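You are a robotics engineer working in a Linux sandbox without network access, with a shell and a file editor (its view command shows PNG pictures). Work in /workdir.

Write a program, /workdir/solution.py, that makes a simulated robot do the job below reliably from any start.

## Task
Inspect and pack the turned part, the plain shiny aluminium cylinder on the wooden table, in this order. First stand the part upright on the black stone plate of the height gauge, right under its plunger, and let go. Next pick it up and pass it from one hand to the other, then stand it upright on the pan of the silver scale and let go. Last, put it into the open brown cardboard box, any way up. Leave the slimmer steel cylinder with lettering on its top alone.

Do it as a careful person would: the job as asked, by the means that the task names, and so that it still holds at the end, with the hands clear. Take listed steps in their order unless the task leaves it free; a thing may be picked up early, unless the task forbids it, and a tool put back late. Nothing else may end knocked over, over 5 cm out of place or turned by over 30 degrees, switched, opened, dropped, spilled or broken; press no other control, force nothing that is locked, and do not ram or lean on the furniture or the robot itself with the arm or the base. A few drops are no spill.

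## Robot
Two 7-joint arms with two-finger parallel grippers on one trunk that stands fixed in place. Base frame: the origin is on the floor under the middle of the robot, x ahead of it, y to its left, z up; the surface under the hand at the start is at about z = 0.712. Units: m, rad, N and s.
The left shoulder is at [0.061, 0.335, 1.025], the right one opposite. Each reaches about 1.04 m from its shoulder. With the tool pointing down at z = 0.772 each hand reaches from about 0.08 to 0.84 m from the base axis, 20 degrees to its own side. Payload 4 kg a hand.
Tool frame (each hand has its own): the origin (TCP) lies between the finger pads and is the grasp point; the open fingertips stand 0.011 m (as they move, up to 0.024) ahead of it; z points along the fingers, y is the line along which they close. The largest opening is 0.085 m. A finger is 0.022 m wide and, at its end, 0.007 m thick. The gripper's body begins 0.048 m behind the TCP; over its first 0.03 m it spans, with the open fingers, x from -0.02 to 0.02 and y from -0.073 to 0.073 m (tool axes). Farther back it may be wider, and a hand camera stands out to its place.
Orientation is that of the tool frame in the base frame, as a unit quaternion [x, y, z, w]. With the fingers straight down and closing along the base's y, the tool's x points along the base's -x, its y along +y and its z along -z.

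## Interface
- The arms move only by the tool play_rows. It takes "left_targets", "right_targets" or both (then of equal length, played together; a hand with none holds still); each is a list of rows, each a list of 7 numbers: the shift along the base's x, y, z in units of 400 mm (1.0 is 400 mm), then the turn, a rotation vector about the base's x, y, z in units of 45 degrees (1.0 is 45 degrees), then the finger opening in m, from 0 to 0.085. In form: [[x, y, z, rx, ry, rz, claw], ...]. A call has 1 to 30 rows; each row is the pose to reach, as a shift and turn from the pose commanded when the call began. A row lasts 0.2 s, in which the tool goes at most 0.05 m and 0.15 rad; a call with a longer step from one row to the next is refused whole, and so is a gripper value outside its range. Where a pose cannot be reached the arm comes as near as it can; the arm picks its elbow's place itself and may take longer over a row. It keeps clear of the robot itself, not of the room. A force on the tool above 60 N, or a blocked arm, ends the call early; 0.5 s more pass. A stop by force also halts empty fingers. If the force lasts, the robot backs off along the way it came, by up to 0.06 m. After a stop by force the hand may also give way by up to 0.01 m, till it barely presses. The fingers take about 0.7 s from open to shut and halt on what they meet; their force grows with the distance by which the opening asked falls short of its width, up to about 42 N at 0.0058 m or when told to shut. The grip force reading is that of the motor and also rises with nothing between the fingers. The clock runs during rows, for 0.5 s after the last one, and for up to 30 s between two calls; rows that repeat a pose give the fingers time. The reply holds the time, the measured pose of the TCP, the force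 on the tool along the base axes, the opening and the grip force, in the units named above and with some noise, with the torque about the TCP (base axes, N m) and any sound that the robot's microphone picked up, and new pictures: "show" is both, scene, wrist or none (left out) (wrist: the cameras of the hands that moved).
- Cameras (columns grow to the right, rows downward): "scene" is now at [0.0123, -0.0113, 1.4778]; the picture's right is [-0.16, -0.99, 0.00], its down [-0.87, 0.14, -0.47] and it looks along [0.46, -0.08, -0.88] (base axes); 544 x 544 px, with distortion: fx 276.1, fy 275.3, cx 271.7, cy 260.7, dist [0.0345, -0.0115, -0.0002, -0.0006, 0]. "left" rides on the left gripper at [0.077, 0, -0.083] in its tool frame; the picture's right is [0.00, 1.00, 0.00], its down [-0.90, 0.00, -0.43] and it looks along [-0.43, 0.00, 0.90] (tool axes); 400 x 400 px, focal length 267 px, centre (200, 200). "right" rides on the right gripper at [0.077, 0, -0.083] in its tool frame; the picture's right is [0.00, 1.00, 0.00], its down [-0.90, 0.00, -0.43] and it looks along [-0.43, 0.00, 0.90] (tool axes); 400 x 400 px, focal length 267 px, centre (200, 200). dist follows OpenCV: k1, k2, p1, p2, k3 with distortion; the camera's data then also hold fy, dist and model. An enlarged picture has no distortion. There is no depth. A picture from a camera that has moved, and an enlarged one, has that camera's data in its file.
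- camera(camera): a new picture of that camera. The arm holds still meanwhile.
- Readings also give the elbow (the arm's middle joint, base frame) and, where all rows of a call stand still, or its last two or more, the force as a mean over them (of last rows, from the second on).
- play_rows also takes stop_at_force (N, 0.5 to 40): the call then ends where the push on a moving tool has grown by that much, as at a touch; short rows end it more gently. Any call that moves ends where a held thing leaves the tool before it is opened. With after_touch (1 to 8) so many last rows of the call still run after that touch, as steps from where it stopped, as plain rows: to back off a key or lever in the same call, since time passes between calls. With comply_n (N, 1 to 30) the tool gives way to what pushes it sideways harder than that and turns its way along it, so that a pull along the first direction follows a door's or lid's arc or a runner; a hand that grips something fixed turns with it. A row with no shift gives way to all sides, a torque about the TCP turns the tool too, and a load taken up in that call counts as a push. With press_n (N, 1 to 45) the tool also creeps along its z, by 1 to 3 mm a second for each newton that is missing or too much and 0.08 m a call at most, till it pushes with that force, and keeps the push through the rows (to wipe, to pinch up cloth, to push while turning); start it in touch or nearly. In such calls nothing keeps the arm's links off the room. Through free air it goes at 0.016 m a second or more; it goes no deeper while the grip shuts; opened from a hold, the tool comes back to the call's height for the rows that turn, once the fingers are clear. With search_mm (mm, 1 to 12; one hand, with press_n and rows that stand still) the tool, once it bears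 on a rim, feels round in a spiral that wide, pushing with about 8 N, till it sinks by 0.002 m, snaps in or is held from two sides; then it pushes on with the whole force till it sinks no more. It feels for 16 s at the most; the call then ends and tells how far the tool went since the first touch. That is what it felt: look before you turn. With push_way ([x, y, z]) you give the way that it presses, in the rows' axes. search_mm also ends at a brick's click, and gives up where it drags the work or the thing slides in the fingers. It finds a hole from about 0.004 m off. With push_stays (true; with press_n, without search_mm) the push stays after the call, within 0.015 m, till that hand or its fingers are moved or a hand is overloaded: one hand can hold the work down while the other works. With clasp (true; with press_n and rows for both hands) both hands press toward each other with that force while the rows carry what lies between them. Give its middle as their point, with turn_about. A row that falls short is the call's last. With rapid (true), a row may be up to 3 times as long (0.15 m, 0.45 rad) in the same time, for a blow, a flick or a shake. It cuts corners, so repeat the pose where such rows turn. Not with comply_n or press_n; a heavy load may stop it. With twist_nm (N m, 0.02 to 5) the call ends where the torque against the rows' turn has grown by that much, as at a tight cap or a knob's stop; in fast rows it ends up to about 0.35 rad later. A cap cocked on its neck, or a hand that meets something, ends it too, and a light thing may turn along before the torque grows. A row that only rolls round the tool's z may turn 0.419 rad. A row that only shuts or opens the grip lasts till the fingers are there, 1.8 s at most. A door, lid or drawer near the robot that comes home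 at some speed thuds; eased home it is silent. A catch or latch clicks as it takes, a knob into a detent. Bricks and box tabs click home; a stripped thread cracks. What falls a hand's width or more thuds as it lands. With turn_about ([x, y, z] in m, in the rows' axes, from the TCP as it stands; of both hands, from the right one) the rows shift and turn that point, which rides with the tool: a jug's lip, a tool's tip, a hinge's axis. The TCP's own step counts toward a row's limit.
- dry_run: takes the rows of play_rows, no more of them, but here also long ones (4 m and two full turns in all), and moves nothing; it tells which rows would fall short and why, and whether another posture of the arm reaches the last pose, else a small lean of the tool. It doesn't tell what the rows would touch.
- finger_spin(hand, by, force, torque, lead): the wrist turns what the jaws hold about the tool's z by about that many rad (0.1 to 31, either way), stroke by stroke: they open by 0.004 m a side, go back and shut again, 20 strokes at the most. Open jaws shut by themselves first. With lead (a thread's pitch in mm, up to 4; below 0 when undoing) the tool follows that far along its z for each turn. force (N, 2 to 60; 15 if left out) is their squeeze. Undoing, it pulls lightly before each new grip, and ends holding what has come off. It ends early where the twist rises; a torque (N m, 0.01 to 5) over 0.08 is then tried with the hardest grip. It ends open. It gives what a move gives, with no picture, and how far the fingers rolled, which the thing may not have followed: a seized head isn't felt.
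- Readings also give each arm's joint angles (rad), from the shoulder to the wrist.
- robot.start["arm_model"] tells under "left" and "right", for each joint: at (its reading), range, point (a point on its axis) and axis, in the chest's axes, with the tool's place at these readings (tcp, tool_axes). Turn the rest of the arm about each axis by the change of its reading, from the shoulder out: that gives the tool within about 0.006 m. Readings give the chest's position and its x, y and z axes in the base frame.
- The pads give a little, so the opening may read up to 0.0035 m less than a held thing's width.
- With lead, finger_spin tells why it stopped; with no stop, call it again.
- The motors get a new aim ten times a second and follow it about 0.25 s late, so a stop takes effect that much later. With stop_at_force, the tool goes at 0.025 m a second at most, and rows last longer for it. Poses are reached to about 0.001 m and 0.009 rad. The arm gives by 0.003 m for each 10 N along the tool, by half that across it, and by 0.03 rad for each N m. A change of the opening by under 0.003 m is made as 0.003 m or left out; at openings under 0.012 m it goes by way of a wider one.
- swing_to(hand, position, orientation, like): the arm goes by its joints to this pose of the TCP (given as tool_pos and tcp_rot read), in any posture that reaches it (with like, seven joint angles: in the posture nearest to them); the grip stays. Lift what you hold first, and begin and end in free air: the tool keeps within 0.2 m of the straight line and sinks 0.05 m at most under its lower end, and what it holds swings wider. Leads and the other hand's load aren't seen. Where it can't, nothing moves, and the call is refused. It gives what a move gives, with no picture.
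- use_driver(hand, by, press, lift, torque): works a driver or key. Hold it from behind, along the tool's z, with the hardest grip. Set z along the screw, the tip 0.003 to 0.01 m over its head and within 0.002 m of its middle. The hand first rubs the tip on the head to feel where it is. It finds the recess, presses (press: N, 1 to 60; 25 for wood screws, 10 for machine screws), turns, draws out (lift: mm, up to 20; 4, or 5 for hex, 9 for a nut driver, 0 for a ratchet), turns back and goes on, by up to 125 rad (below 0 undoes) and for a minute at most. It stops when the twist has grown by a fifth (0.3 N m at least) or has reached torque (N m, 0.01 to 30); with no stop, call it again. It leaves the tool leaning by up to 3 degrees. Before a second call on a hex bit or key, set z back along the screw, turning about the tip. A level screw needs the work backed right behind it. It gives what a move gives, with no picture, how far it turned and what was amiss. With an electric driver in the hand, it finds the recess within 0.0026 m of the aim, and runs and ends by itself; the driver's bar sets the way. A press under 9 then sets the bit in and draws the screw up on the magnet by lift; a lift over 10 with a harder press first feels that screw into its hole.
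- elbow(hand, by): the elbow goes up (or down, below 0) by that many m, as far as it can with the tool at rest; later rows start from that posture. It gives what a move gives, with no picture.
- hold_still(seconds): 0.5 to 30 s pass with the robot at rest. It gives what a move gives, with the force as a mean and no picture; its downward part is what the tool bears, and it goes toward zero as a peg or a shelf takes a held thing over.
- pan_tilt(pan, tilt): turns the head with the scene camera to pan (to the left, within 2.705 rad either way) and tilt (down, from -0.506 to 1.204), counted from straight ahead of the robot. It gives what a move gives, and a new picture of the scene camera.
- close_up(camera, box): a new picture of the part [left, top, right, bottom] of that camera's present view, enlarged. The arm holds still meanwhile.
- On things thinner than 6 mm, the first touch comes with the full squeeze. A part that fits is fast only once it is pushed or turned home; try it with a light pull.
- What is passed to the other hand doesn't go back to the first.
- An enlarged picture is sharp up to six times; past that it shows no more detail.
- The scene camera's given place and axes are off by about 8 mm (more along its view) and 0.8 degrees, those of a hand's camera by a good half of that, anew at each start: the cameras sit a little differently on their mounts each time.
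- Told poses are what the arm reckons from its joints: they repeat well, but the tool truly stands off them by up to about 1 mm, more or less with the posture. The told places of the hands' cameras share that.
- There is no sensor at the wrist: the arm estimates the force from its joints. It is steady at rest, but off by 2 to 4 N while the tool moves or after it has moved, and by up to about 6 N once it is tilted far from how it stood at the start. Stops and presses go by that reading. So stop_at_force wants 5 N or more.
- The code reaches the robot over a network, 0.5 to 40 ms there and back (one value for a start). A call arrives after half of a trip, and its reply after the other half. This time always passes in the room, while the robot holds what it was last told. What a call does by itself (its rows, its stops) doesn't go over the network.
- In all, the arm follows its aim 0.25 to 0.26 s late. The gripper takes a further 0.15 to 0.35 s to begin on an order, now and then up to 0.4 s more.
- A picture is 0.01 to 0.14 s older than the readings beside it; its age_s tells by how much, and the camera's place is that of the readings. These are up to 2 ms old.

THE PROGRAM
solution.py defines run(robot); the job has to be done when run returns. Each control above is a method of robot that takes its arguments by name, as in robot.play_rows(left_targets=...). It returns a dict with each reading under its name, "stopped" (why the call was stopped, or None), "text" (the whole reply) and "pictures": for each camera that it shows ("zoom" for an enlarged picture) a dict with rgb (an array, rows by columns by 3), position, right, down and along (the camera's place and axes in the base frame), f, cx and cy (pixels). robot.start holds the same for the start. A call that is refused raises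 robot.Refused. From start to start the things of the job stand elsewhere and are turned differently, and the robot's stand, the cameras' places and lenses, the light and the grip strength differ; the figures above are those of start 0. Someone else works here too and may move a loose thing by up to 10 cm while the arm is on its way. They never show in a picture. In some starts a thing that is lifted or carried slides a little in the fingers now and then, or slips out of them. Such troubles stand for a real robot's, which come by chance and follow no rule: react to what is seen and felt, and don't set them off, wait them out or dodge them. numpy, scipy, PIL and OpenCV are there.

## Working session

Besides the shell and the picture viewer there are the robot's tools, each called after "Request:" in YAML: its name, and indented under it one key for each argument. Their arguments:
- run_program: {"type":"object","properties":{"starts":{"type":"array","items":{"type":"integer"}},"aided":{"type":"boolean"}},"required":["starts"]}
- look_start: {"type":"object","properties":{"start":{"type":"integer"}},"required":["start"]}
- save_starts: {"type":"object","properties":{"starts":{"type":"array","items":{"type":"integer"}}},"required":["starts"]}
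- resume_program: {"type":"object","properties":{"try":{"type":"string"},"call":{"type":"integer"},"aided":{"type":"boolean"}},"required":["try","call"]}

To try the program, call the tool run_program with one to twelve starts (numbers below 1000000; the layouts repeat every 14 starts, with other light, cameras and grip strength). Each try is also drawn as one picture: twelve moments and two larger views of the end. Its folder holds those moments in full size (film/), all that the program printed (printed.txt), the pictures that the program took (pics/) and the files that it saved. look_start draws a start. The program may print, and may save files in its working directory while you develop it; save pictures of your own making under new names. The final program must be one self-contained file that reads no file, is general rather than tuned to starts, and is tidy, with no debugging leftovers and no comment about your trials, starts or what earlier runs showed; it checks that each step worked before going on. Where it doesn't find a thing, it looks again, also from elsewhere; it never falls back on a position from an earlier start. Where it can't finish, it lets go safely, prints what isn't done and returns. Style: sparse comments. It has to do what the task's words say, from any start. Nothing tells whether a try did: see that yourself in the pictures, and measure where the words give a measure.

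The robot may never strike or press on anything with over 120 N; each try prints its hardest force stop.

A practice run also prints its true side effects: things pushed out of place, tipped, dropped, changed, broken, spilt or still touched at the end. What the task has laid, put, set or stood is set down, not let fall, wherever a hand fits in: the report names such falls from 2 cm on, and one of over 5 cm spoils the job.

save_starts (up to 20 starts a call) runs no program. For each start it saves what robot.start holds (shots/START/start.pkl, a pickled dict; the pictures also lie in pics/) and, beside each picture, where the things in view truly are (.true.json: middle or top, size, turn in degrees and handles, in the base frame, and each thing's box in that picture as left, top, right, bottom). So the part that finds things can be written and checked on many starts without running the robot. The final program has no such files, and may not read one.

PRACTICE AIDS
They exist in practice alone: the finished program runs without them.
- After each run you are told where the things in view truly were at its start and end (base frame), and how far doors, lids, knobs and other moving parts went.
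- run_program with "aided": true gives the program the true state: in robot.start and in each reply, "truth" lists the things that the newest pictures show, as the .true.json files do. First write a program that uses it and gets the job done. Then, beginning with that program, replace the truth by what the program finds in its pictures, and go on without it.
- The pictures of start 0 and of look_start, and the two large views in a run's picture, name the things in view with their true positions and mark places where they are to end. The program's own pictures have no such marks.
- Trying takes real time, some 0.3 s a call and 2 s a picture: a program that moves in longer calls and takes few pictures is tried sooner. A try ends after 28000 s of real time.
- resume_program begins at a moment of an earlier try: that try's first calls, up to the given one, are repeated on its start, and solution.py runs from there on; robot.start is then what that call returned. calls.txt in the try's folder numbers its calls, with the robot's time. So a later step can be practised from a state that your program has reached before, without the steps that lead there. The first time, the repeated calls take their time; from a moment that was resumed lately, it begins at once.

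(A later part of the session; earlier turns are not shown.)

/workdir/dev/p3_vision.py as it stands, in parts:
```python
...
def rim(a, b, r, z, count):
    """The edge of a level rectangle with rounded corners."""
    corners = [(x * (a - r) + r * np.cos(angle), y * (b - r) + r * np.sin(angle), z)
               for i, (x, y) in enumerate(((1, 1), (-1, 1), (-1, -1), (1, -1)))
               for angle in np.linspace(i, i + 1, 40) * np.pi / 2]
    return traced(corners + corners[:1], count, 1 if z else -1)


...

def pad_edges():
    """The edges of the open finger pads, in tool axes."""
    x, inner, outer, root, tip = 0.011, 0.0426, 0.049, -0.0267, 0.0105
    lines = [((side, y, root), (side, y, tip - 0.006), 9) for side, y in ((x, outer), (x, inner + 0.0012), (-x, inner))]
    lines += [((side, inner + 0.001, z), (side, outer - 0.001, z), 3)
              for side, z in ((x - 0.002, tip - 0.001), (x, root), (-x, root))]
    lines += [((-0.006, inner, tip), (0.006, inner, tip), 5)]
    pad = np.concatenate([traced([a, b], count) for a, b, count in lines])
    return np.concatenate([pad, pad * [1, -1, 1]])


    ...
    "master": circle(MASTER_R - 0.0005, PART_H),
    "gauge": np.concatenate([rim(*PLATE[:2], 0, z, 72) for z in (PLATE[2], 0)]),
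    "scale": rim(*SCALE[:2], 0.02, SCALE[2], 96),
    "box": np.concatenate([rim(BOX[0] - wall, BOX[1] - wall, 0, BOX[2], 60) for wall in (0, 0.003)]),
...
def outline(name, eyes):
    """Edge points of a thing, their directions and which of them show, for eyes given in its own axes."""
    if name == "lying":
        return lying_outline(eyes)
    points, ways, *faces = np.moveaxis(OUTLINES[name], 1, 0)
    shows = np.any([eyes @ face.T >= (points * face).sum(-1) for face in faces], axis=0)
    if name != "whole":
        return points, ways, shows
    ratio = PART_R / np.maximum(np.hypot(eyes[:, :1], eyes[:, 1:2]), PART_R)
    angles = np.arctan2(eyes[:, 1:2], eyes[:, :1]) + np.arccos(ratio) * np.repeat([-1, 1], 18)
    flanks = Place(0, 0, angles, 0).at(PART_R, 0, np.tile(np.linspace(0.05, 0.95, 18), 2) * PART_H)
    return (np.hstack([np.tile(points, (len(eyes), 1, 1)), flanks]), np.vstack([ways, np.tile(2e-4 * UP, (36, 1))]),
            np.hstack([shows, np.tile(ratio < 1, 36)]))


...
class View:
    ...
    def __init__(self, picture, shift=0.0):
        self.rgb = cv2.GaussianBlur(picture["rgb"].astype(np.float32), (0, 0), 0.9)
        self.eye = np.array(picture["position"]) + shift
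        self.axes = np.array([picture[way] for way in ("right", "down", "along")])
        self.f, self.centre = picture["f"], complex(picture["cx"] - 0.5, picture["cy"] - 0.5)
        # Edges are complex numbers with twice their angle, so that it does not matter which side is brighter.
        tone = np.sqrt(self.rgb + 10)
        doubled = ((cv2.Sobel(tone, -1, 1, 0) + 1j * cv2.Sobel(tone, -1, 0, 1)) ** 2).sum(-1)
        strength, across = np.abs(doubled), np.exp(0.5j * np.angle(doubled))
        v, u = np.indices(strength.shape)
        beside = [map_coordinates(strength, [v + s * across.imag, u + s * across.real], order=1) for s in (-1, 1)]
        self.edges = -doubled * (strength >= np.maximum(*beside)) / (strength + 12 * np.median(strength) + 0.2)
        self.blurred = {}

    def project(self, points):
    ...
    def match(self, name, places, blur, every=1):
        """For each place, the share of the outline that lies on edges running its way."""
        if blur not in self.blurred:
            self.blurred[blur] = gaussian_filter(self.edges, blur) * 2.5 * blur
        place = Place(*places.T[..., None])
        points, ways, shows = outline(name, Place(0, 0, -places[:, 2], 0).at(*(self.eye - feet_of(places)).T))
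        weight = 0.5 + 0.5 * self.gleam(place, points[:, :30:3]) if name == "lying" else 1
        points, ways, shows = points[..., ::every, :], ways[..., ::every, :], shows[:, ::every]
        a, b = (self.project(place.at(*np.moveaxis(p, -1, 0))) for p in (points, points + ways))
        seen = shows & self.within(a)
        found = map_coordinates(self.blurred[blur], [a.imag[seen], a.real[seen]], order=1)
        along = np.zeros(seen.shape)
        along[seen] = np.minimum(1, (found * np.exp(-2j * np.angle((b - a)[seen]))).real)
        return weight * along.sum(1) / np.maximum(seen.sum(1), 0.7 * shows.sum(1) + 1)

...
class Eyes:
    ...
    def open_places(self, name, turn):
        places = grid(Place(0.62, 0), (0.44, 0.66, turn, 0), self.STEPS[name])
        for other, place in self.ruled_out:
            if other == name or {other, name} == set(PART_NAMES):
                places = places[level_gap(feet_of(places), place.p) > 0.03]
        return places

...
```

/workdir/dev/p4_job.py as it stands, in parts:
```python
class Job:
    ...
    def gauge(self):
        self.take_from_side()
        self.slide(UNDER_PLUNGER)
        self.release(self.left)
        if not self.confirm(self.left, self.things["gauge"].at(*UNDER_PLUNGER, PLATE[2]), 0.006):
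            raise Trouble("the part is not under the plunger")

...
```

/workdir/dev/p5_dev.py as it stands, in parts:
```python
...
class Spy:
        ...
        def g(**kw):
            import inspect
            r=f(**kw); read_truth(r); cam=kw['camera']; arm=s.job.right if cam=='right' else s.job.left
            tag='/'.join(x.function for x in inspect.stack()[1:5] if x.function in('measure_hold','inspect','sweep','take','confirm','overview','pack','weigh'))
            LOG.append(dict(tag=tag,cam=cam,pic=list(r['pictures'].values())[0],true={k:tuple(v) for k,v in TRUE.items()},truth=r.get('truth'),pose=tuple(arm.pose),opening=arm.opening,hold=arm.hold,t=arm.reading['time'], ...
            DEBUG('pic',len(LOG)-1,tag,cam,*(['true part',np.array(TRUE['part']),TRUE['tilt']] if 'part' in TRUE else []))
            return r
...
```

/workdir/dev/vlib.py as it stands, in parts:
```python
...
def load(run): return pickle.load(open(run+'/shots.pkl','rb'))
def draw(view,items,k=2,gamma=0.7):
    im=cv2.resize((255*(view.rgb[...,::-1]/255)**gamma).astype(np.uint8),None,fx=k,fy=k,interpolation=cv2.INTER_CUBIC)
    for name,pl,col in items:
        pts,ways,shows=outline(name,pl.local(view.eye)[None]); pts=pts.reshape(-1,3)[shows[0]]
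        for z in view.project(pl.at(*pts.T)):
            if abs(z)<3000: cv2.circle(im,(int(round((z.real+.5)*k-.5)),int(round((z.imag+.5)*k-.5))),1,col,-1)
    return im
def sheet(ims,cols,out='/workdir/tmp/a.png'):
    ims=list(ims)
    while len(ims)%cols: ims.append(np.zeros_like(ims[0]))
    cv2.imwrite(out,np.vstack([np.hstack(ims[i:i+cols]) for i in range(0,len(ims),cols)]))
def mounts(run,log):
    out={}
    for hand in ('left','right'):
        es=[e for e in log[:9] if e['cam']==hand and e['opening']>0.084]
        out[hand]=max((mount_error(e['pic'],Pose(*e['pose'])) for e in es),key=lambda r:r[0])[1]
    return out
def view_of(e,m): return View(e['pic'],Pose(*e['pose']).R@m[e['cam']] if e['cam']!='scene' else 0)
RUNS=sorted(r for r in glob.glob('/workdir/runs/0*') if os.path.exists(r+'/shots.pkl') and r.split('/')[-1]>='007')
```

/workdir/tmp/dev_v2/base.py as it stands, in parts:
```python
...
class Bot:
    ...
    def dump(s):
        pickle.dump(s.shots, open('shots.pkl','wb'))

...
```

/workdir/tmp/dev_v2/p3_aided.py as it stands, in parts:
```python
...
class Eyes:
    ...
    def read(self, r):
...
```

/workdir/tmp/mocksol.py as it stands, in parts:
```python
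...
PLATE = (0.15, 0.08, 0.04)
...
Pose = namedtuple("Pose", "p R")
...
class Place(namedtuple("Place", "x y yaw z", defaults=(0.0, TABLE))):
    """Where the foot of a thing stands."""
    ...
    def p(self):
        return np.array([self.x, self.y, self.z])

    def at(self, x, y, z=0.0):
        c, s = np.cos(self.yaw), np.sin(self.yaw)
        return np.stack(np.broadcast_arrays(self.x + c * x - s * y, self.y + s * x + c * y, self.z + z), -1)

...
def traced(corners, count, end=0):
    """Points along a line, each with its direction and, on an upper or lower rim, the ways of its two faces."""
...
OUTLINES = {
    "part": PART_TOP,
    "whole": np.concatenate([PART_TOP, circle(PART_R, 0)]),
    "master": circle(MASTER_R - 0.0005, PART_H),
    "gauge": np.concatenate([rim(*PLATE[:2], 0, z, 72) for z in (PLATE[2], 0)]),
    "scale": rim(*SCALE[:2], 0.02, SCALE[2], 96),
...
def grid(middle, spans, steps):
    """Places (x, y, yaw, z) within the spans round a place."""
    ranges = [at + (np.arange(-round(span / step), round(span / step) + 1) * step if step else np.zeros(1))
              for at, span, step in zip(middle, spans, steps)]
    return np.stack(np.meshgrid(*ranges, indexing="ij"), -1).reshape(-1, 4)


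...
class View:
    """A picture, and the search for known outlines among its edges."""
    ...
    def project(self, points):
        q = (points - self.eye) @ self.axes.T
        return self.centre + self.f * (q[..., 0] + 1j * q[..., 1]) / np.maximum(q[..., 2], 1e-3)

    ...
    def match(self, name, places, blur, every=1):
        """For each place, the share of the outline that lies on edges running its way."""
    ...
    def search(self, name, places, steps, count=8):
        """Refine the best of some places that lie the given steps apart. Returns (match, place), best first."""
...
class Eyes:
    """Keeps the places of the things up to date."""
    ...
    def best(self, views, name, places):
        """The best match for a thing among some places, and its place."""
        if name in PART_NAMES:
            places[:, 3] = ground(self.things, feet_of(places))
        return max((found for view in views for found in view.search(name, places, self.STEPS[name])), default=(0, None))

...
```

```bash
cd /workdir; cat dev/vlib.py dev/l4.py; python3 - <<'E'
import pickle,glob,re,numpy as np
for d in sorted(glob.glob('runs/01[0-4]_start*')):
    try: L=pickle.load(open(d+'/shots.pkl','rb'))
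    except Exception as e: continue
    k=None; out=[]
    for line in open(d+'/log.txt'):
        if line.startswith('pic '): k=int(line.split()[1])
        if line.startswith('measure gauge'):
            v=[float(x) for x in re.findall(r'-?\d+\.?\d*(?:e-?\d+)?',line)]
            t=L[k]['true'].get('gauge')
            out.append('%d:%.2f(%+.0f %+.0f %+.1f)'%(k,v[0],1e3*(v[1]-t[0]),1e3*(v[2]-t[1]),np.degrees(v[3]-t[2])) if t else '?')
    print(d[5:],*out)
E
```

```text
import pickle,glob,sys,time,os
DEBUG=lambda *a: None
exec(open('/workdir/dev/p1_model.py').read()+open('/workdir/dev/p3_vision.py').read())
np.set_printoptions(precision=4,suppress=True,linewidth=170)
def load(run): return pickle.load(open(run+'/shots.pkl','rb'))
def draw(view,items,k=2,gamma=0.7):
    im=cv2.resize((255*(view.rgb[...,::-1]/255)**gamma).astype(np.uint8),None,fx=k,fy=k,interpolation=cv2.INTER_CUBIC)
    for name,pl,col in items:
        pts,ways,shows=outline(name,pl.local(view.eye)[None]); pts=pts.reshape(-1,3)[shows[0]]
        for z in view.project(pl.at(*pts.T)):
            if abs(z)<3000: cv2.circle(im,(int(round((z.real+.5)*k-.5)),int(round((z.imag+.5)*k-.5))),1,col,-1)
    return im
def sheet(ims,cols,out='/workdir/tmp/a.png'):
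    ims=list(ims)
    while len(ims)%cols: ims.append(np.zeros_like(ims[0]))
    cv2.imwrite(out,np.vstack([np.hstack(ims[i:i+cols]) for i in range(0,len(ims),cols)]))
def mounts(run,log):
    out={}
    for hand in ('left','right'):
        es=[e for e in log[:9] if e['cam']==hand and e['opening']>0.084]
        out[hand]=max((mount_error(e['pic'],Pose(*e['pose'])) for e in es),key=lambda r:r[0])[1]
    return out
def view_of(e,m): return View(e['pic'],Pose(*e['pose']).R@m[e['cam']] if e['cam']!='scene' else 0)
RUNS=sorted(r for r in glob.glob('/workdir/runs/0*') if os.path.exists(r+'/shots.pkl') and r.split('/')[-1]>='007')
exec(open('/workdir/dev/vlib.py').read())
ims=[]
for spec in sys.argv[2:]:
    s,ks=spec.split(':'); log=load('/workdir/runs/%s_start%s'%(sys.argv[1],s))
    for k in ks.split(','):
        im=cv2.resize(log[int(k)]['pic']['rgb'][...,::-1],(400,400)).copy(); cv2.putText(im,s+':'+k,(5,20),0,0.7,(255,0,0),2); ims.append(im)
sheet(ims,5)
010_start10 5:0.60(-1 -1 +0.0) 20:0.63(-1 -1 +0.0)
010_start12 5:0.56(+1 -1 +0.4)
010_start14 5:0.71(+2 +0 +0.4)
010_start16 5:0.62(-1 +1 +0.4)
010_start17 5:0.61(-1 -0 -0.0) 35:0.60(-1 +0 +0.0)
010_start18 5:0.71(+1 -2 +0.4) 38:0.65(+1 -3 +0.4) 73:0.66(+1 -3 +0.0)
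010_start20 5:0.66(+1 -1 -0.4)
010_start3 5:0.69(+0 -1 -0.4)
010_start4 5:0.56(+1 +1 +0.0)
010_start8 6:0.68(-1 +1 +0.0) 14:0.68(-1 +2 +0.0) 21:0.69(-1 +1 -0.0) 30:0.70(-1 +1 +0.0) 38:0.69(-1 +1 +0.0) 46:0.68(-1 +1 -0.0) 54:0.69(-1 +1 +0.0) 62:0.70(-1 +1 -0.0) 70:0.70(-1 +1 -0.0) 78:0.69(-1 +1 +0.0)
011_start0 5:0.49(-2 +1 -0.4)
011_start1 5:0.66(+0 -1 -0.4)
011_start11 5:0.55(-1 -0 +0.0)
011_start13 5:0.63(+2 +0 -0.0)
011_start2 5:0.60(-1 +1 -0.4)
011_start5 5:0.67(+0 -3 -0.0)
011_start6 5:0.66(+0 +0 +0.0)
011_start7 5:0.72(+3 -2 -0.4)
011_start8 5:0.68(-1 +1 +0.0)
011_start9 5:0.67(-1 +3 +0.4)
012_start0 5:0.46(-2 +0 -0.4) 16:0.49(-2 -1 -0.4) 24:0.49(-2 -1 -0.4) 32:0.50(-2 +0 -0.4) 40:0.48(-2 -1 -0.4) 48:0.48(-2 -1 -0.4) 56:0.49(-2 +0 +0.0) 64:0.48(-2 -1 -0.4) 74:0.49(-2 -1 -0.4) 82:0.48(-2 +0 -0.4)
012_start1 5:0.66(+1 -1 -0.4) 16:0.59(+0 +0 -0.4) 54:0.65(+0 -1 -0.4) 74:0.66(+1 -1 -0.7) 94:0.67(+0 -1 -0.4) 114:0.66(+1 -1 -0.7) 134:0.67(+1 -1 -0.4) 154:0.68(+1 -1 -0.4) 174:0.69(+1 -1 -0.4) 194:0.66(+1 -1 -0.7) 214:0.62(+1 +0 -0.4)
012_start13 5:0.62(+1 +0 +0.0) 16:0.66(+1 +0 +0.0) 27:0.63(+1 -1 +0.0)
012_start2 5:0.57(-1 +1 -0.4) 19:0.55(-1 +1 -0.7)
012_start3 5:0.68(+1 -1 -0.4) 16:0.67(+1 -1 -0.0) 27:0.68(+1 -1 +0.0) 77:0.69(+1 -1 -0.4)
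012_start5 5:0.69(+1 -3 -0.0) 52:0.69(+1 -3 -0.0) 60:0.69(+0 -3 -0.0) 68:0.70(+0 -3 -0.0) 76:0.69(+1 -3 -0.0) 84:0.70(+0 -3 -0.0) 92:0.69(+0 -3 -0.0) 100:0.69(+0 -3 -0.0) 108:0.68(+1 -3 -0.0) 116:0.70(+0 -3 -0.0)
012_start6 5:0.66(+0 +0 +0.0) 43:0.64(+0 +0 +0.0) 53:0.67(+0 +0 +0.0) 63:0.63(+0 -1 +0.0) 73:0.65(+0 +0 +0.0) 83:0.64(+0 +0 +0.0) 93:0.66(+0 +0 +0.0) 103:0.67(+0 +0 +0.0) 113:0.65(+0 +1 +0.0) 123:0.66(+0 +0 +0.0)
012_start7 5:0.72(+3 -2 -0.4) 16:0.72(+3 -2 -0.4) 40:0.74(+4 -3 -0.4) 64:0.74(+3 -3 -0.4) 79:0.71(+3 -3 -0.4) 102:0.71(+4 -3 -0.4) 115:0.73(+4 -3 +0.0) 131:0.71(+3 -3 -0.4) 153:0.70(+4 -2 -0.4) 176:0.66(+4 -3 -0.4)
012_start8 5:0.66(-1 +1 +0.0) 54:0.68(-1 +1 +0.0) 66:0.69(-1 +1 +0.0) 75:0.68(-1 +1 +0.0) 85:0.69(-1 +1 +0.0) 95:0.69(-1 +1 +0.0) 105:0.70(-1 +1 +0.0)
012_start9 5:0.65(-1 +3 +0.4) 16:0.64(-1 +3 +0.7) 34:0.65(-1 +3 +0.7) 58:0.65(-1 +3 +0.7) 95:0.64(-1 +3 +0.7) 116:0.66(-1 +3 +0.4) 127:0.66(-1 +2 +0.7)
013_start0 5:0.50(-2 +0 -0.4) 19:0.40(-8 +1 +0.0) 43:0.51(-2 +0 -0.4) 67:0.49(-2 -1 -0.4) 91:0.55(-2 +2 -0.4) 115:0.50(-2 +1 -0.4) 138:0.49(-2 +1 -0.4) 162:0.56(-3 -1 -0.4) 186:0.50(-1 +0 -0.4) 256:0.50(-2 +1 -0.4) 286:0.51(-2 +1 -0.7) 315:0.51(-2 +1 -0.4) 345:0.50(-2 +1 -0.4)
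013_start1 5:0.67(+1 -1 -0.4) 19:0.67(+1 -1 -0.4) 60:0.67(+1 -1 -0.4) 76:0.67(+1 -1 -0.4) 92:0.68(+1 -1 -0.4) 108:0.66(+1 -1 -0.7)
013_start13 5:0.63(+2 -1 -0.0) 16:0.62(+0 +1 +0.0) 36:0.63(+1 +1 +0.0) 56:0.62(+1 +1 +0.0) 76:0.64(+0 +1 +0.0) 96:0.65(+0 +1 +0.0) 129:0.65(+2 +0 -0.0) 144:0.65(+1 -1 +0.0) 164:0.63(+2 -1 +0.4)
013_start2 5:0.55(-1 +1 -0.7) 16:0.50(-1 +1 -0.7) 66:0.51(-1 +1 -0.7)
013_start3 5:0.64(+1 -0 -0.4) 19:0.69(+1 -0 -0.4) 69:0.67(+1 +0 +0.0) 83:0.65(+0 -0 +0.0)
013_start5 5:0.67(+0 -3 -0.0) 53:0.71(+0 -2 -0.0)
013_start6 5:0.67(+0 +0 +0.0) 40:0.66(+1 +0 +0.0) 66:0.64(+0 +0 -0.0)
013_start7 5:0.73(+3 -2 -0.4) 16:0.68(+3 -2 -0.4) 33:0.74(+4 -2 -0.4) 82:0.71(+4 -2 -0.4)
013_start8 5:0.69(-1 +1 +0.0) 54:0.68(-1 +1 -0.0) 78:0.68(-1 +1 -0.0)
013_start9 5:0.62(-1 +3 +0.4) 16:0.62(-1 +3 +0.7) 27:0.63(+0 +3 +0.7) 58:0.62(-1 +3 +0.4) 99:0.66(+0 +3 +0.7) 139:0.61(+0 +3 +0.4)
014_start0 5:0.43(-15 +0 -0.7) 22:0.44(+18 -1 -0.7) 45:0.50(-1 +0 -0.7) 62:0.52(-1 +0 -0.3) 87:0.49(-1 +1 -0.3)
014_start1 5:0.65(+1 -1 -0.4) 24:0.64(+1 -1 -0.7) 44:0.59(+1 -1 -0.4) 68:0.66(+1 -1 -0.4) 87:0.67(+1 -1 -0.4)
014_start10 5:0.61(-1 -1 +0.0) 21:0.63(-1 -1 +0.0) 46:0.59(-2 -1 +0.0) 55:0.65(-1 -1 +0.0) 72:0.63(-1 +0 +0.0) 92:0.64(-1 -1 +0.0)
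014_start11 5:0.51(-11 -1 -0.4) 17:0.56(-3 -0 +0.0) 28:0.56(-3 -0 +0.0) 39:0.55(-2 -0 +0.0) 47:0.54(-11 -0 +0.0) 68:0.56(-2 -0 +0.0) 95:0.57(-2 -0 +0.0) 116:0.56(-2 -0 +0.0)
014_start12 5:0.60(+1 -0 +0.4) 15:0.59(+1 +0 +0.0) 29:0.65(+1 -0 +0.0) 43:0.51(+1 -0 +0.7) 68:0.56(+1 +0 +0.4)
014_start13 5:0.68(+1 +0 +0.0) 18:0.64(+1 +0 +0.0) 36:0.65(+1 +0 +0.0) 55:0.66(+1 -1 +0.0) 71:0.61(+2 -1 +0.4) 88:0.70(+2 -1 +0.0) 110:0.67(+1 +0 +0.0)
014_start2 5:0.54(-1 +1 -0.4) 20:0.49(+11 +0 -0.7) 36:0.54(-1 +0 -0.4) 50:0.52(-1 +1 -0.7) 70:0.53(-1 +1 -0.7)
014_start4 5:0.54(+1 +1 +0.0) 20:0.60(+2 +1 +0.0) 35:0.60(+1 +1 +0.0) 47:0.59(+1 +1 +0.0) 72:0.61(+1 +1 +0.0)
014_start6 5:0.66(+0 +0 +0.0) 22:0.64(+0 -1 +0.0) 34:0.69(+0 +0 +0.0) 51:0.64(+0 +0 +0.0) 72:0.67(+0 +0 +0.0)
014_start8 5:0.66(-1 +1 +0.0) 19:0.66(-1 +2 +0.0) 35:0.64(-1 +1 +0.0) 56:0.67(-1 +1 +0.0) 67:0.67(-1 +1 +0.0) 77:0.67(-1 +1 +0.0) 99:0.67(-0 +1 +0.0) 121:0.66(-1 +1 +0.0) 147:0.69(-1 +1 +0.0)
```

```bash
cd /workdir; cat > dev/g1.py <<'E'
exec(open('/workdir/dev/vlib.py').read())
ims=[]
for run,k in (('014_start0',5),('014_start0',22),('014_start11',5),('014_start2',20),('013_start0',19),('014_start0',45)):
    run='/workdir/runs/'+run; log=load(run); m=mounts(run,log); e=log[k]; v=view_of(e,m); t=Place(*e['true']['gauge'])
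    xs=np.arange(-0.03,0.0301,0.002)
    for blur in (1.0,2.0,4.0):
        pl=np.array([(t.x+x,t.y,t.yaw-0.007,t.z) for x in xs]); print(run[-11:],k,blur,' '.join('%2.0f'%(100*s) for s in v.match('gauge',pl,blur)))
    ims.append(draw(v,[],k=1.5,gamma=0.55))
sheet(ims,3)
E
python3 dev/g1.py
```

```text
/014_start0 5 1.0 34 34 35 39 36 35 37 40 42 38 39 42 40 38 47 41 35 34 35 36 36 33 34 39 41 34 35 36 35 36 33
/014_start0 5 2.0 50 50 51 53 52 52 54 58 59 59 59 59 59 60 63 58 50 47 48 50 51 51 52 55 56 54 52 51 50 48 47
/014_start0 5 4.0 57 58 60 62 63 65 67 68 70 71 72 73 74 73 71 68 64 60 58 58 59 61 62 62 62 62 62 61 59 58 57
/014_start0 22 1.0 36 34 33 37 36 34 34 37 41 37 37 42 40 38 46 39 32 32 34 36 39 34 31 36 44 37 33 36 35 32 31
/014_start0 22 2.0 50 50 50 51 51 50 51 55 58 57 58 59 59 61 62 57 49 47 49 53 54 53 52 55 58 57 54 52 51 48 46
/014_start0 22 4.0 58 59 60 60 61 63 65 67 69 71 72 74 75 74 72 69 66 63 62 62 63 65 66 66 65 65 64 62 61 58 56
014_start11 5 1.0 36 38 40 39 41 42 40 39 42 49 47 42 45 45 52 46 39 39 37 35 38 42 41 38 40 44 39 38 41 38 35
014_start11 5 2.0 48 50 52 53 54 54 54 55 59 64 65 64 64 67 69 63 55 50 48 49 51 53 54 54 56 58 57 56 54 52 48
014_start11 5 4.0 54 56 57 59 60 62 65 67 70 73 75 78 79 78 76 73 67 62 59 58 58 60 62 63 64 64 64 64 63 62 60
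/014_start2 20 1.0 37 40 38 38 41 47 45 41 44 43 43 41 41 44 46 45 40 41 39 39 45 46 40 43 41 38 38 37 37 38 39
/014_start2 20 2.0 52 53 53 54 58 62 62 59 58 57 55 53 54 57 61 61 57 55 55 56 60 61 59 58 55 52 50 50 51 52 52
/014_start2 20 4.0 61 62 64 66 68 69 70 69 67 65 63 63 64 65 67 68 68 67 66 66 65 65 65 64 64 63 61 59 59 59 58
/013_start0 19 1.0 33 31 34 35 32 32 34 39 38 33 36 40 35 35 45 34 29 29 32 33 33 30 29 35 36 31 33 33 29 28 29
/013_start0 19 2.0 48 48 49 50 48 48 52 55 56 55 56 57 55 57 59 53 46 45 47 49 49 49 50 53 54 52 50 49 46 44 44
/013_start0 19 4.0 57 58 59 60 61 63 64 66 68 69 71 72 71 70 69 66 62 59 58 58 59 60 61 62 62 61 61 60 58 57 56
/014_start0 45 1.0 15 15 18 21 20 22 27 36 33 31 39 41 38 37 48 43 34 35 37 39 38 35 36 41 37 32 32 29 27 26 22
/014_start0 45 2.0 34 35 37 39 40 42 47 52 53 53 56 57 57 60 64 60 53 51 52 53 53 53 55 56 55 51 49 46 44 41 39
/014_start0 45 4.0 53 54 56 57 60 62 65 67 69 70 71 72 73 73 73 71 68 65 63 63 64 65 66 66 66 65 64 62 60 58 56
```

View /workdir/tmp/a.png

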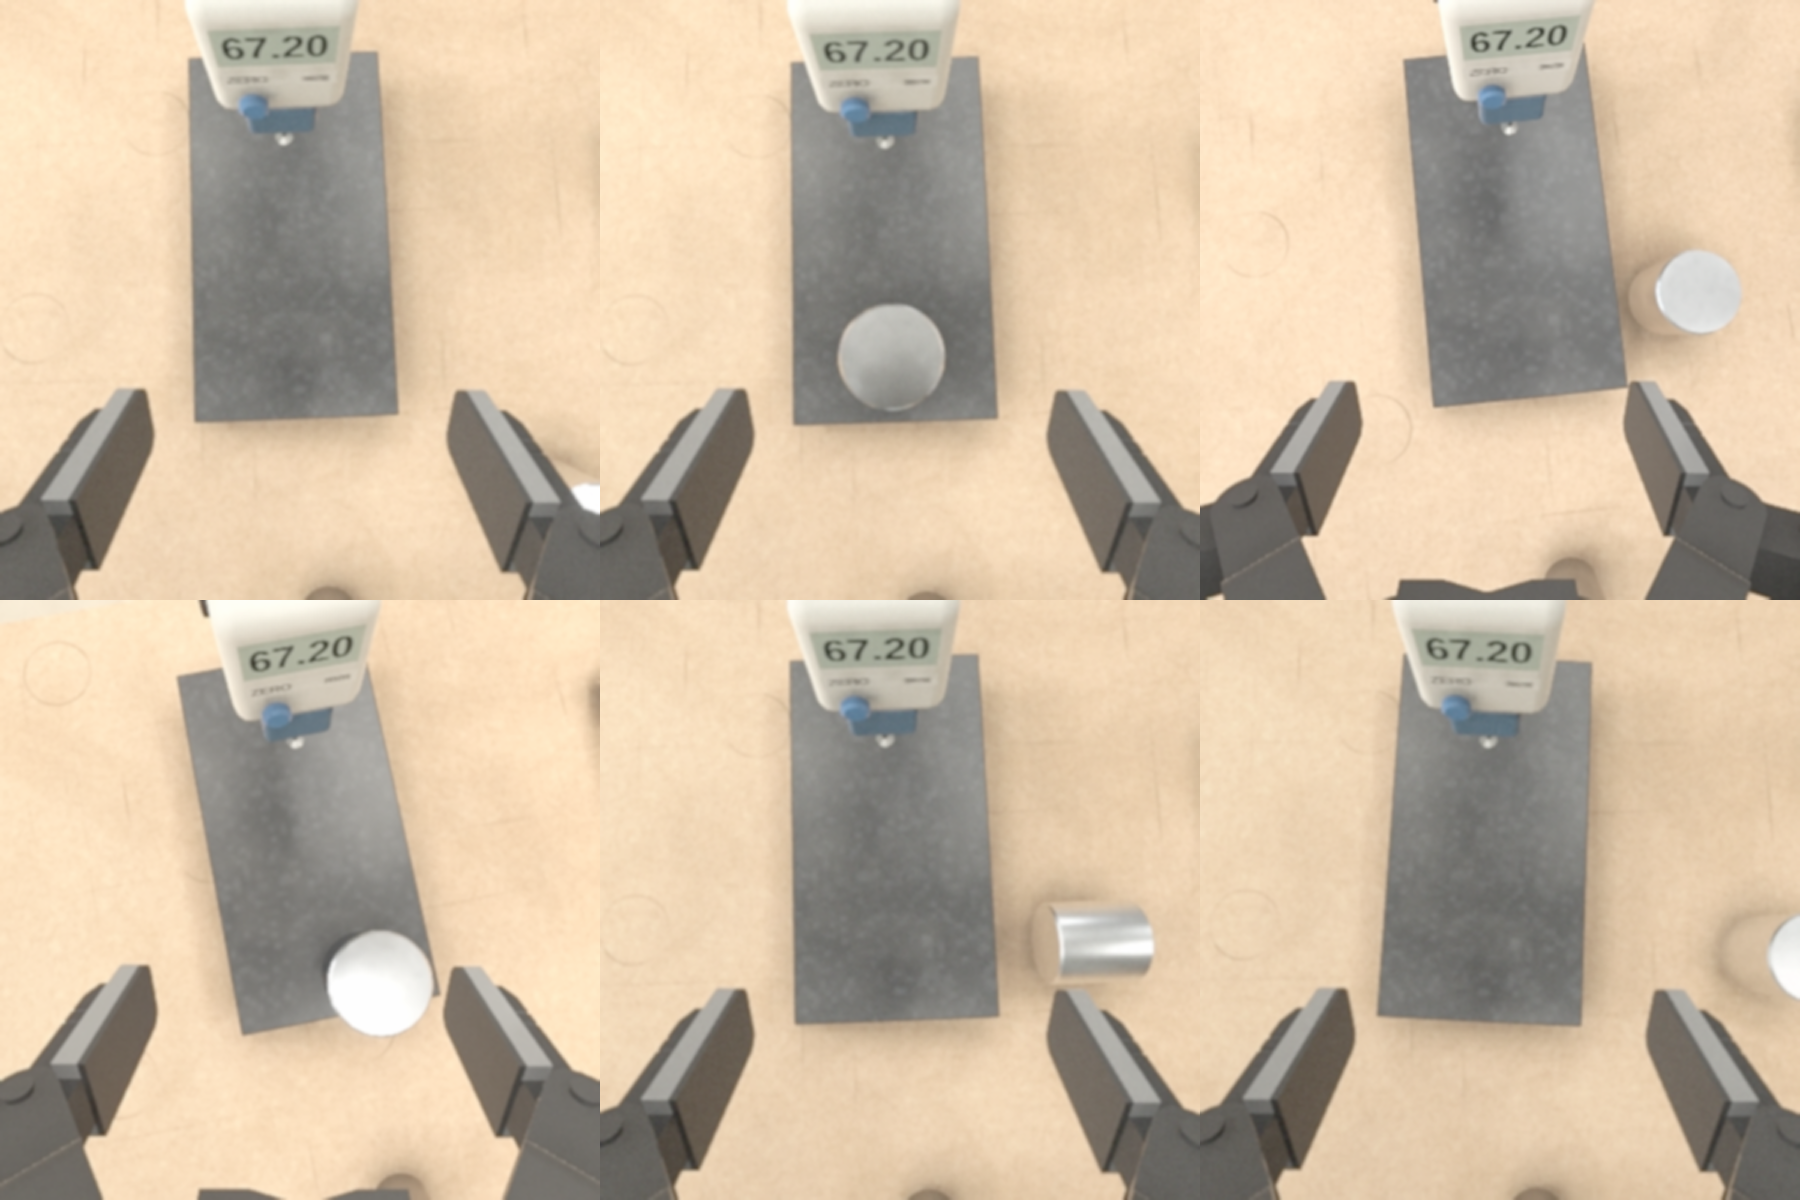

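```bash
cd /workdir; python3 - <<'E'
import pickle,glob,re,numpy as np
for name in ('scale','box','master'):
  E=[]
  for d in sorted(glob.glob('runs/01[0-4]_start*')):
    try: L=pickle.load(open(d+'/shots.pkl','rb'))
    except Exception as e: continue
    k=None
    for line in open(d+'/log.txt'):
        if line.startswith('pic '): k=int(line.split()[1])
        if line.startswith('measure '+name):
            v=[float(x) for x in re.findall(r'-?\d+\.?\d*(?:e-?\d+)?',line)]
            t=L[k]['true'].get(name)
            if t and len(v)>3:
                dy=(np.degrees(v[3]-t[2])+90)%180-90 if name!='master' else 0
                E.append((v[0],1e3*(v[1]-t[0]),1e3*(v[2]-t[1]),dy))
                if np.hypot(*E[-1][1:3])>5.5 or abs(dy)>2: print(name,d[5:],k,L[k]['tag'],np.round(E[-1],2))
  E=np.array(E); print(name,len(E),'score min/5%/med',np.percentile(E[:,0],[0,5,50]),'rms',np.sqrt((E[:,1:]**2).mean(0)))
E
```

```text
scale 228 score min/5%/med [0.52 0.59 0.68] rms [1.58116657 1.59593783 0.31955911]
box 256 score min/5%/med [0.46 0.51 0.62] rms [1.36752228 1.36251433 0.53432694]
master 220 score min/5%/med [0.59 0.71 0.8 ] rms [1.70327225 1.76487187 0.        ]
```

```bash
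cd /workdir; cat > dev/g2.py <<'E'
exec(open('/workdir/dev/vlib.py').read())
D=[]
for run in RUNS:
    if run.split('/')[-1]<'010': continue
    log=load(run); m=mounts(run,log); k=None; n=0
    for line in open(run+'/log.txt'):
        if line.startswith('pic '): k=int(line.split()[1])
        if line.startswith('measure gauge') and 'gauge' in log[k]['true']:
            n+=1; s=run.split('start')[1]
            if n<=2 or s in('0','2','11') and n<=8:
                e=log[k]; D.append((run[14:],k,e['pic'],Pose(*e['pose']).R@m[e['cam']],e['true']['gauge'],e['things']['gauge']))
pickle.dump(D,open('/workdir/tmp/gauge.pkl','wb')); print(len(D))
E
time python3 dev/g2.py
cat > dev/g3.py <<'E'
exec(open('/workdir/dev/vlib.py').read())
D=pickle.load(open('/workdir/tmp/gauge.pkl','rb')); g=np.random.default_rng(int(sys.argv[1])); E=[]
for run,k,pic,shift,true,prior in D:
    v=View(pic,shift); eyes=Eyes(None)
    for rep in range(1):
        eyes.things['gauge']=Place(*(np.array(prior)+g.uniform(-1,1,4)*[0.02,0.02,0.1,0]))
        sc,pl=eyes.best([v],'gauge',grid(eyes.things['gauge'],(0.13,0.13,0.3,0),eyes.STEPS['gauge']))
        d=np.array(pl)-true; E.append((sc,1e3*d[0],1e3*d[1],np.degrees(d[2])))
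        if np.hypot(*d[:2])>0.0055: print(run,k,np.round(E[-1],2))
E=np.array(E); print(len(E),'score',np.percentile(E[:,0],[0,5,50]),'mean',E[:,1:].mean(0),'rms',np.sqrt((E[:,1:]**2).mean(0)),'max',np.abs(E[:,1:]).max(0))
E
time OMP_NUM_THREADS=1 python3 dev/g3.py 0
```

```text
109
013_start0 19 [ 0.4  -8.14  0.96  0.29]
014_start0 5 [  0.43 -14.49  -0.35  -0.55]
014_start0 22 [ 0.44 18.25 -0.56 -0.78]
014_start11 116 [  0.53 -10.71  -0.17  -0.5 ]
014_start2 20 [ 0.49 11.18  0.59 -0.49]
109 score [0.4017 0.4803 0.6188] mean [-0.3921 -0.0328 -0.1349] rms [3.116  1.179  0.3276] max [18.247   2.9135  0.7777]
real	0m55.146s
user	1m34.017s
sys	0m0.734s

real	0m12.181s
user	0m11.826s
sys	0m0.348s
```

```bash
cd /workdir; cp dev/p3_vision.py tmp/p3_before_gauge.py; python3 - <<'E'
s=open('dev/p3_vision.py').read()
s=s.replace("""    shows = np.any([eyes @ face.T >= (points * face).sum(-1) for face in faces], axis=0)
""","""    side, end = (eyes @ face.T >= (points * face).sum(-1) for face in faces)
    shows = side ^ end if name == "gauge" and XOR else side | end
""")
s=s.replace("""        self.edges = -doubled * (strength >= np.maximum(*beside)) / (strength + 12 * np.median(strength) + 0.2)
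""","""        self.edges = -doubled * (strength >= np.maximum(*beside))
        self.grain = 12 * np.median(strength) + 0.2
""")
s=s.replace("""        if blur not in self.blurred:
            self.blurred[blur] = gaussian_filter(self.edges, blur) * 2.5 * blur
""","""        faint = self.grain * (BOLD if name == "gauge" else 1)  # the stone plate is speckled
        if (blur, faint) not in self.blurred:
            self.blurred[blur, faint] = gaussian_filter(self.edges / (np.abs(self.edges) + faint), blur) * 2.5 * blur
""")
s=s.replace("map_coordinates(self.blurred[blur],","map_coordinates(self.blurred[blur, faint],")
s=s.replace('for z in (PLATE[2], 0)]),\n    "scale"','for z in (PLATE[2], 0)]),\n    "scale"').replace("rim(*PLATE[:2], 0, z, 72)","rim(*PLATE[:2], 0, z, NPT)")
s="import os\nXOR,BOLD,NPT=eval(os.environ['V'])\n"+s
open('dev/p3_vision.py','w').write(s)
E
export OMP_NUM_THREADS=1
for v in 1,1,72 0,6,72; do (V=$v python3 dev/g3.py 0 | sed "s/^/$v /") & done; wait
for v in 1,6,72 1,6,120; do (V=$v python3 dev/g3.py 0 | sed "s/^/$v /") & done; wait
for v in 1,3,120 1,12,120; do (V=$v python3 dev/g3.py 0 | sed "s/^/$v /") & done; wait
```

```text
1,1,72 013_start0 19 [ 0.4  -8.14  0.96  0.29]
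1,1,72 014_start0 5 [  0.43 -14.49  -0.35  -0.55]
1,1,72 014_start0 22 [ 0.44 18.25 -0.56 -0.78]
1,1,72 014_start11 116 [  0.53 -10.71  -0.17  -0.5 ]
1,1,72 014_start2 20 [ 0.49 11.18  0.59 -0.49]
1,1,72 109 score [0.4017 0.4803 0.6188] mean [-0.3921 -0.0328 -0.1349] rms [3.116  1.179  0.3276] max [18.247   2.9135  0.7777]
0,6,72 109 score [0.3773 0.3932 0.5145] mean [-0.4437 -0.1131 -0.1283] rms [1.4516 1.1835 0.3206] max [3.3406 2.9135 0.7266]
1,6,72 109 score [0.3773 0.3932 0.5145] mean [-0.4437 -0.1131 -0.1283] rms [1.4516 1.1835 0.3206] max [3.3406 2.9135 0.7266]
1,6,120 109 score [0.3702 0.395  0.5246] mean [-0.415  -0.1188 -0.1119] rms [1.4272 1.1891 0.2913] max [3.3406 2.9135 0.6346]
1,3,120 014_start2 20 [  0.45 -19.45   0.59  -0.49]
1,3,120 109 score [0.4095 0.44   0.5817] mean [-0.5985 -0.0959 -0.1053] rms [2.3345 1.1835 0.285 ] max [19.446   2.9135  0.6346]
1,12,120 109 score [0.3134 0.3273 0.4427] mean [-0.415  -0.1704 -0.1119] rms [1.4272 1.2048 0.2987] max [3.3406 2.9461 0.6346]
```

```bash
cd /workdir; cat > dev/g4.py <<'E'
exec(open('/workdir/dev/vlib.py').read())
from scipy.ndimage import maximum_filter
D=pickle.load(open('/workdir/tmp/gauge.pkl','rb')); seen=set()
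for run,k,pic,shift,true,prior in D:
    s=run.split('start')[1]
    if s in seen: continue
    seen.add(s); v=View(pic,shift); t=Place(*true); A=np.abs(v.edges)/v.grain
    px=v.project(t.at(*rim(.15,.08,0,.04,100)[:,0].T)); a=map_coordinates(maximum_filter(A,5),[px.imag,px.real],order=0)
    x,y=np.meshgrid(np.linspace(-.13,0,60),np.linspace(-.06,.06,60)); px=v.project(t.at(x,y,.04)); b=map_coordinates(A,[px.imag,px.real],order=0); b=b[b>0]
    print(run,k,'grain %.1f'%v.grain,'outline',np.percentile(a,[25,50,75]).round(1),'inside',np.percentile(b,[50,90,99]).round(2))
E
V=1,6,72 python3 dev/g4.py
```

```text
010_start10 5 grain 7.0 outline [15.2 26.8 40.7] inside [0.17 0.51 0.92]
010_start12 5 grain 5.5 outline [19.1 31.  41.2] inside [0.2  0.55 1.1 ]
010_start14 5 grain 9.1 outline [27.4 44.4 57.4] inside [0.18 0.62 1.06]
010_start16 5 grain 8.6 outline [24.  41.7 55.6] inside [0.2  0.63 1.07]
010_start17 5 grain 9.8 outline [17.  32.3 42.2] inside [0.19 0.53 0.99]
010_start18 5 grain 6.2 outline [26.2 34.9 50.8] inside [0.25 0.76 1.51]
010_start20 5 grain 7.9 outline [13.4 24.7 36.2] inside [0.2  0.58 1.07]
010_start3 5 grain 8.1 outline [27.4 43.6 62.9] inside [0.23 0.68 1.18]
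010_start4 5 grain 6.3 outline [27.1 45.8 68.2] inside [0.28 0.87 1.52]
010_start8 6 grain 8.3 outline [30.  44.3 67.1] inside [0.16 0.55 1.09]
011_start0 5 grain 7.8 outline [17.8 28.9 47.6] inside [0.2  0.58 1.06]
011_start1 5 grain 6.6 outline [16.7 35.2 47.4] inside [0.19 0.56 1.04]
011_start11 5 grain 8.2 outline [17.1 39.7 53.2] inside [0.24 0.67 1.31]
011_start13 5 grain 6.6 outline [14.5 28.3 41.2] inside [0.2  0.57 1.12]
011_start2 5 grain 6.5 outline [25.9 40.7 54.4] inside [0.22 0.65 1.29]
011_start5 5 grain 9.8 outline [18.8 33.7 49.7] inside [0.17 0.55 0.95]
011_start6 5 grain 10.3 outline [18.1 27.9 39.6] inside [0.18 0.51 0.98]
011_start7 5 grain 6.3 outline [11.3 26.  40.6] inside [0.19 0.6  0.98]
011_start9 5 grain 7.7 outline [19.2 38.7 54.6] inside [0.19 0.57 1.03]
```

```bash
cd /workdir; cp tmp/p3_before_gauge.py dev/p3_vision.py; python3 - <<'E'
s=open('dev/p3_vision.py').read()
s=s.replace("""        self.edges = -doubled * (strength >= np.maximum(*beside)) / (strength + 12 * np.median(strength) + 0.2)
""","""        self.edges = -doubled * (strength >= np.maximum(*beside))
        self.grain = 12 * np.median(strength) + 0.2
""")
s=s.replace("""        if blur not in self.blurred:
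            self.blurred[blur] = gaussian_filter(self.edges, blur) * 2.5 * blur
""","""        faint = self.grain
        if name == "gauge":  # the speckles in the stone must not count as edges
            blur, faint = max(blur, MB), BOLD * faint
        if (blur, faint) not in self.blurred:
            self.blurred[blur, faint] = gaussian_filter(self.edges / (np.abs(self.edges) + faint), blur) * 2.5 * blur
""")
s=s.replace("map_coordinates(self.blurred[blur],","map_coordinates(self.blurred[blur, faint],")
s=s.replace("rim(*PLATE[:2], 0, z, 72)","rim(*PLATE[:2], 0, z, NPT)")
s="import os\nMB,BOLD,NPT=eval(os.environ['V'])\n"+s
open('dev/p3_vision.py','w').write(s)
E
export OMP_NUM_THREADS=1
for v in 2,6,72 2,6,120; do (V=$v python3 dev/g3.py 0 | sed "s/^/$v /") & done; wait
for v in 1.5,6,120 2,10,120; do (V=$v python3 dev/g3.py 0 | sed "s/^/$v /") & done; wait
for v in 2,3,120 3,6,120; do (V=$v python3 dev/g3.py 0 | sed "s/^/$v /") & done; wait
```

```text
2,6,72 109 score [0.4978 0.5187 0.6455] mean [-0.7533  0.0073 -0.0495] rms [1.7487 1.1872 0.2543] max [3.6757 2.9135 0.7266]
2,6,120 109 score [0.497  0.5164 0.6415] mean [-0.7132 -0.0558 -0.0955] rms [1.7206 1.1928 0.2784] max [3.6757 2.9135 0.6346]
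2,10,120 109 score [0.4367 0.4539 0.5772] mean [-0.7074 -0.0844 -0.0922] rms [1.7356 1.1932 0.2787] max [3.6757 2.9135 0.6346]
1.5,6,120 109 score [0.4516 0.4745 0.6036] mean [-0.5698 -0.0672 -0.0987] rms [1.5612 1.1969 0.2793] max [3.6757 2.9135 0.6346]
2,3,120 014_start2 20 [  0.59 -18.82   0.59  -0.49]
2,3,120 109 score [0.5564 0.5794 0.7036] mean [-0.8852  0.0016 -0.0889] rms [2.4908 1.2053 0.2709] max [18.821   3.1633  0.6346]
3,6,120 109 score [0.5444 0.5598 0.6736] mean [-1.0228 -0.0156 -0.0823] rms [2.1474 1.1917 0.2621] max [4.3007 2.9135 0.6346]
```

```bash
cd /workdir; cat > dev/g5.py <<'E'
exec(open('/workdir/dev/vlib.py').read())
D=pickle.load(open('/workdir/tmp/gauge.pkl','rb')); M=[]
extra=int(sys.argv[1])
if extra: OUTLINES['gauge']=np.concatenate([OUTLINES['gauge']]+[traced([(-.15,.08,z),(-.15,-.08,z)],extra,1 if z else -1) for z in (.04,0)])
for run,k,pic,shift,true,prior in D:
    v=View(pic,shift); P=grid(true,(0.04,0.004,0.012,0),(0.001,0.001,0.004,0)); s=v.match('gauge',P,1.0)
    b=P[s.argmax()]; far=np.abs(P[:,0]-true[0])>0.007
    M.append((s[~far].max()-s[far].max(),s.max(),1e3*(b[0]-true[0]),1e3*(b[1]-true[1])))
M=np.array(M); print(os.environ['V'],extra,'margin',np.percentile(M[:,0],[0,5,50]).round(3),'score',np.percentile(M[:,1],[0,50]).round(2),'x mean/rms/max',M[:,2].mean().round(1),np.sqrt((M[:,2]**2).mean()).round(1),np.abs(M[:,2]).max())
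E
export OMP_NUM_THREADS=1
for e in 0 16; do for v in 1,6,72 1.5,6,72; do (V=$v python3 dev/g5.py $e) & done; wait; for v in 1.5,10,72 2,8,72; do (V=$v python3 dev/g5.py $e) & done; wait; done
```

```text
1,6,72 0 margin [0.008 0.039 0.088] score [0.38 0.51] x mean/rms/max -0.5 1.5 3.0000000000000027
1.5,6,72 0 margin [0.007 0.037 0.111] score [0.45 0.6 ] x mean/rms/max -0.6 1.5 3.0000000000000027
2,8,72 0 margin [0.012 0.031 0.111] score [0.46 0.61] x mean/rms/max -0.8 1.8 4.0000000000000036
1.5,10,72 0 margin [0.014 0.027 0.098] score [0.4  0.53] x mean/rms/max -0.6 1.5 3.0000000000000027
1,6,72 16 margin [0.067 0.142 0.192] score [0.4  0.54] x mean/rms/max -0.4 1.5 3.0000000000000027
1.5,6,72 16 margin [0.06  0.144 0.214] score [0.47 0.62] x mean/rms/max -0.4 1.5 3.0000000000000027
2,8,72 16 margin [0.054 0.113 0.205] score [0.48 0.62] x mean/rms/max -0.5 1.5 3.0000000000000027
1.5,10,72 16 margin [0.06  0.116 0.195] score [0.43 0.55] x mean/rms/max -0.4 1.5 3.0000000000000027
```

```bash
cd /workdir; python3 - <<'E'
s=open('dev/p3_vision.py').read()
s=s.replace("import os\nMB,BOLD,NPT=eval(os.environ['V'])\n","").replace("max(blur, MB), BOLD * faint","max(blur, 1.5), 6 * faint")
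s=s.replace("""    "gauge": np.concatenate([rim(*PLATE[:2], 0, z, NPT) for z in (PLATE[2], 0)]),
""","""    "gauge": np.concatenate([plate_edges(z) for z in (PLATE[2], 0)]),
""")
s=s.replace('''def pad_edges():''','''def plate_edges(z):
    """A rim of the plate. Its free end counts most, since the gauge's head hides the other."""
    end = traced([(-PLATE[0], PLATE[1], z), (-PLATE[0], -PLATE[1], z)], 18, 1 if z else -1)
    return np.concatenate([rim(*PLATE[:2], 0, z, 72), end])


def pad_edges():''')
open('dev/p3_vision.py','w').write(s)
E
cat > dev/g6.py <<'E'
exec(open('/workdir/dev/vlib.py').read())
E=[]; seen=set()
for run in RUNS[::-1][int(sys.argv[1])::2]:
    if run.split('/')[-1]<'010': continue
    log=load(run); ks=[k for k,e in enumerate(log) if e['tag']=='overview'][::3]; s=run.split('start')[1]
    for k in (ks[:2] if s not in seen else ks[1:2]):
        eyes=Eyes(None); views=[View(e['pic']) for e in log[k:k+3]]; places=eyes.open_places('gauge',1.0)
        sc,pl=eyes.best(views,'gauge',places); d=np.array(pl)-log[k]['true']['gauge']; E.append((sc,1e3*d[0],1e3*d[1],np.degrees(d[2])))
        if np.hypot(*d[:2])>0.03 or sc<0.45: print(run,k,np.round(E[-1],2))
    seen.add(s)
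E=np.array(E); print(len(E),'score',np.percentile(E[:,0],[0,5,50]),'mean',E[:,1:].mean(0),'rms',np.sqrt((E[:,1:]**2).mean(0)),'max',np.abs(E[:,1:]).max(0))
E
export OMP_NUM_THREADS=1
python3 dev/g3.py 1 & python3 dev/g3.py 2; wait; time (python3 dev/g6.py 0 & python3 dev/g6.py 1; wait)
```

```text
109 score [0.4652 0.5019 0.6223] mean [-0.4309 -0.035  -0.0936] rms [1.4842 1.2016 0.2776] max [3.4886 3.0022 0.7416]
109 score [0.4675 0.5035 0.621 ] mean [-0.4303 -0.0648 -0.1142] rms [1.4428 1.1868 0.3026] max [3.5333 2.958  0.7462]
/workdir/runs/014_start6 0 [  0.49  -5.   -31.13   0.  ]
/workdir/runs/014_start6 17 [  0.47  -5.62 -30.5    0.36]
/workdir/runs/014_start2 0 [   0.63 -248.75 -219.12   51.21]
/workdir/runs/014_start2 15 [   0.63 -248.75 -219.12   51.21]
/workdir/runs/013_start6 34 [  0.48  -5.   -31.12   0.36]
/workdir/runs/012_start6 38 [  0.48  -5.62 -31.12   0.36]
/workdir/runs/011_start6 11 [  0.48  -5.62 -30.5    0.  ]
/workdir/runs/011_start2 11 [   0.62 -250.   -218.5    51.57]
34 score [0.4696 0.4789 0.6259] mean [-19.875  -24.4081   4.5184] rms [74.3654 66.7263 15.25  ] max [250.     219.125   51.5662]
/workdir/runs/013_start2 11 [   0.6  -249.37 -218.5    51.57]
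/workdir/runs/012_start2 14 [   0.62 -249.37 -218.5    51.57]
35 score [0.5224 0.5691 0.6067] mean [-13.8179 -10.9393   2.7829] rms [59.9994 53.5804 12.3362] max [249.375  218.5     51.5662]
real	2m9.773s
user	4m11.367s
sys	0m2.772s
```

```bash
cd /workdir; cat > dev/g7.py <<'E'
exec(open('/workdir/dev/vlib.py').read())
ims=[]
for run in ('014_start2','014_start6'):
    log=load('/workdir/runs/'+run); eyes=Eyes(None)
    for e in log[:3]:
        v=View(e['pic']); f=v.search('gauge',eyes.open_places('gauge',1.0),eyes.STEPS['gauge'])
        print(run,[(round(s,2),np.round(p[:3],2).tolist()) for s,p in f[:4]],np.round(e['true']['gauge'],3))
        im=draw(v,[('gauge',f[0][1],(0,0,255))],k=1); ims.append(cv2.resize(im,(600,600)))
sheet(ims,3)
E
python3 dev/g7.py
```

```text
014_start2 [(np.float64(0.61), [0.69, 0.21, -0.01]), (np.float64(0.61), [0.69, 0.21, -0.01]), (np.float64(0.61), [0.69, 0.21, -0.01]), (np.float64(0.42), [0.66, 0.21, 0.0])] [0.67  0.206 0.    0.712]
014_start2 [(np.float64(0.6), [0.69, 0.21, -0.01]), (np.float64(0.6), [0.69, 0.21, -0.01]), (np.float64(0.44), [0.42, -0.01, 0.9]), (np.float64(0.42), [0.41, -0.0, 0.9])] [0.67  0.206 0.    0.712]
014_start2 [(np.float64(0.63), [0.42, -0.01, 0.89]), (np.float64(0.63), [0.42, -0.01, 0.89]), (np.float64(0.63), [0.42, -0.01, 0.89]), (np.float64(0.59), [0.41, -0.0, 0.9])] [0.67  0.206 0.    0.712]
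014_start6 [(np.float64(0.49), [0.66, 0.26, 0.0]), (np.float64(0.49), [0.66, 0.26, 0.0]), (np.float64(0.49), [0.66, 0.26, 0.0]), (np.float64(0.38), [0.64, 0.26, 0.0])] [0.67  0.288 0.    0.712]
014_start6 [(np.float64(0.48), [0.66, 0.26, 0.01]), (np.float64(0.48), [0.66, 0.26, 0.01]), (np.float64(0.37), [0.64, 0.26, 0.0]), (np.float64(0.37), [0.64, 0.26, 0.0])] [0.67  0.288 0.    0.712]
014_start6 [(np.float64(0.31), [0.73, -0.1, 0.0]), (np.float64(0.31), [0.73, -0.1, 0.0]), (np.float64(0.26), [1.04, -0.33, -0.22]), (np.float64(0.26), [1.08, -0.34, -0.22])] [0.67  0.288 0.    0.712]
```

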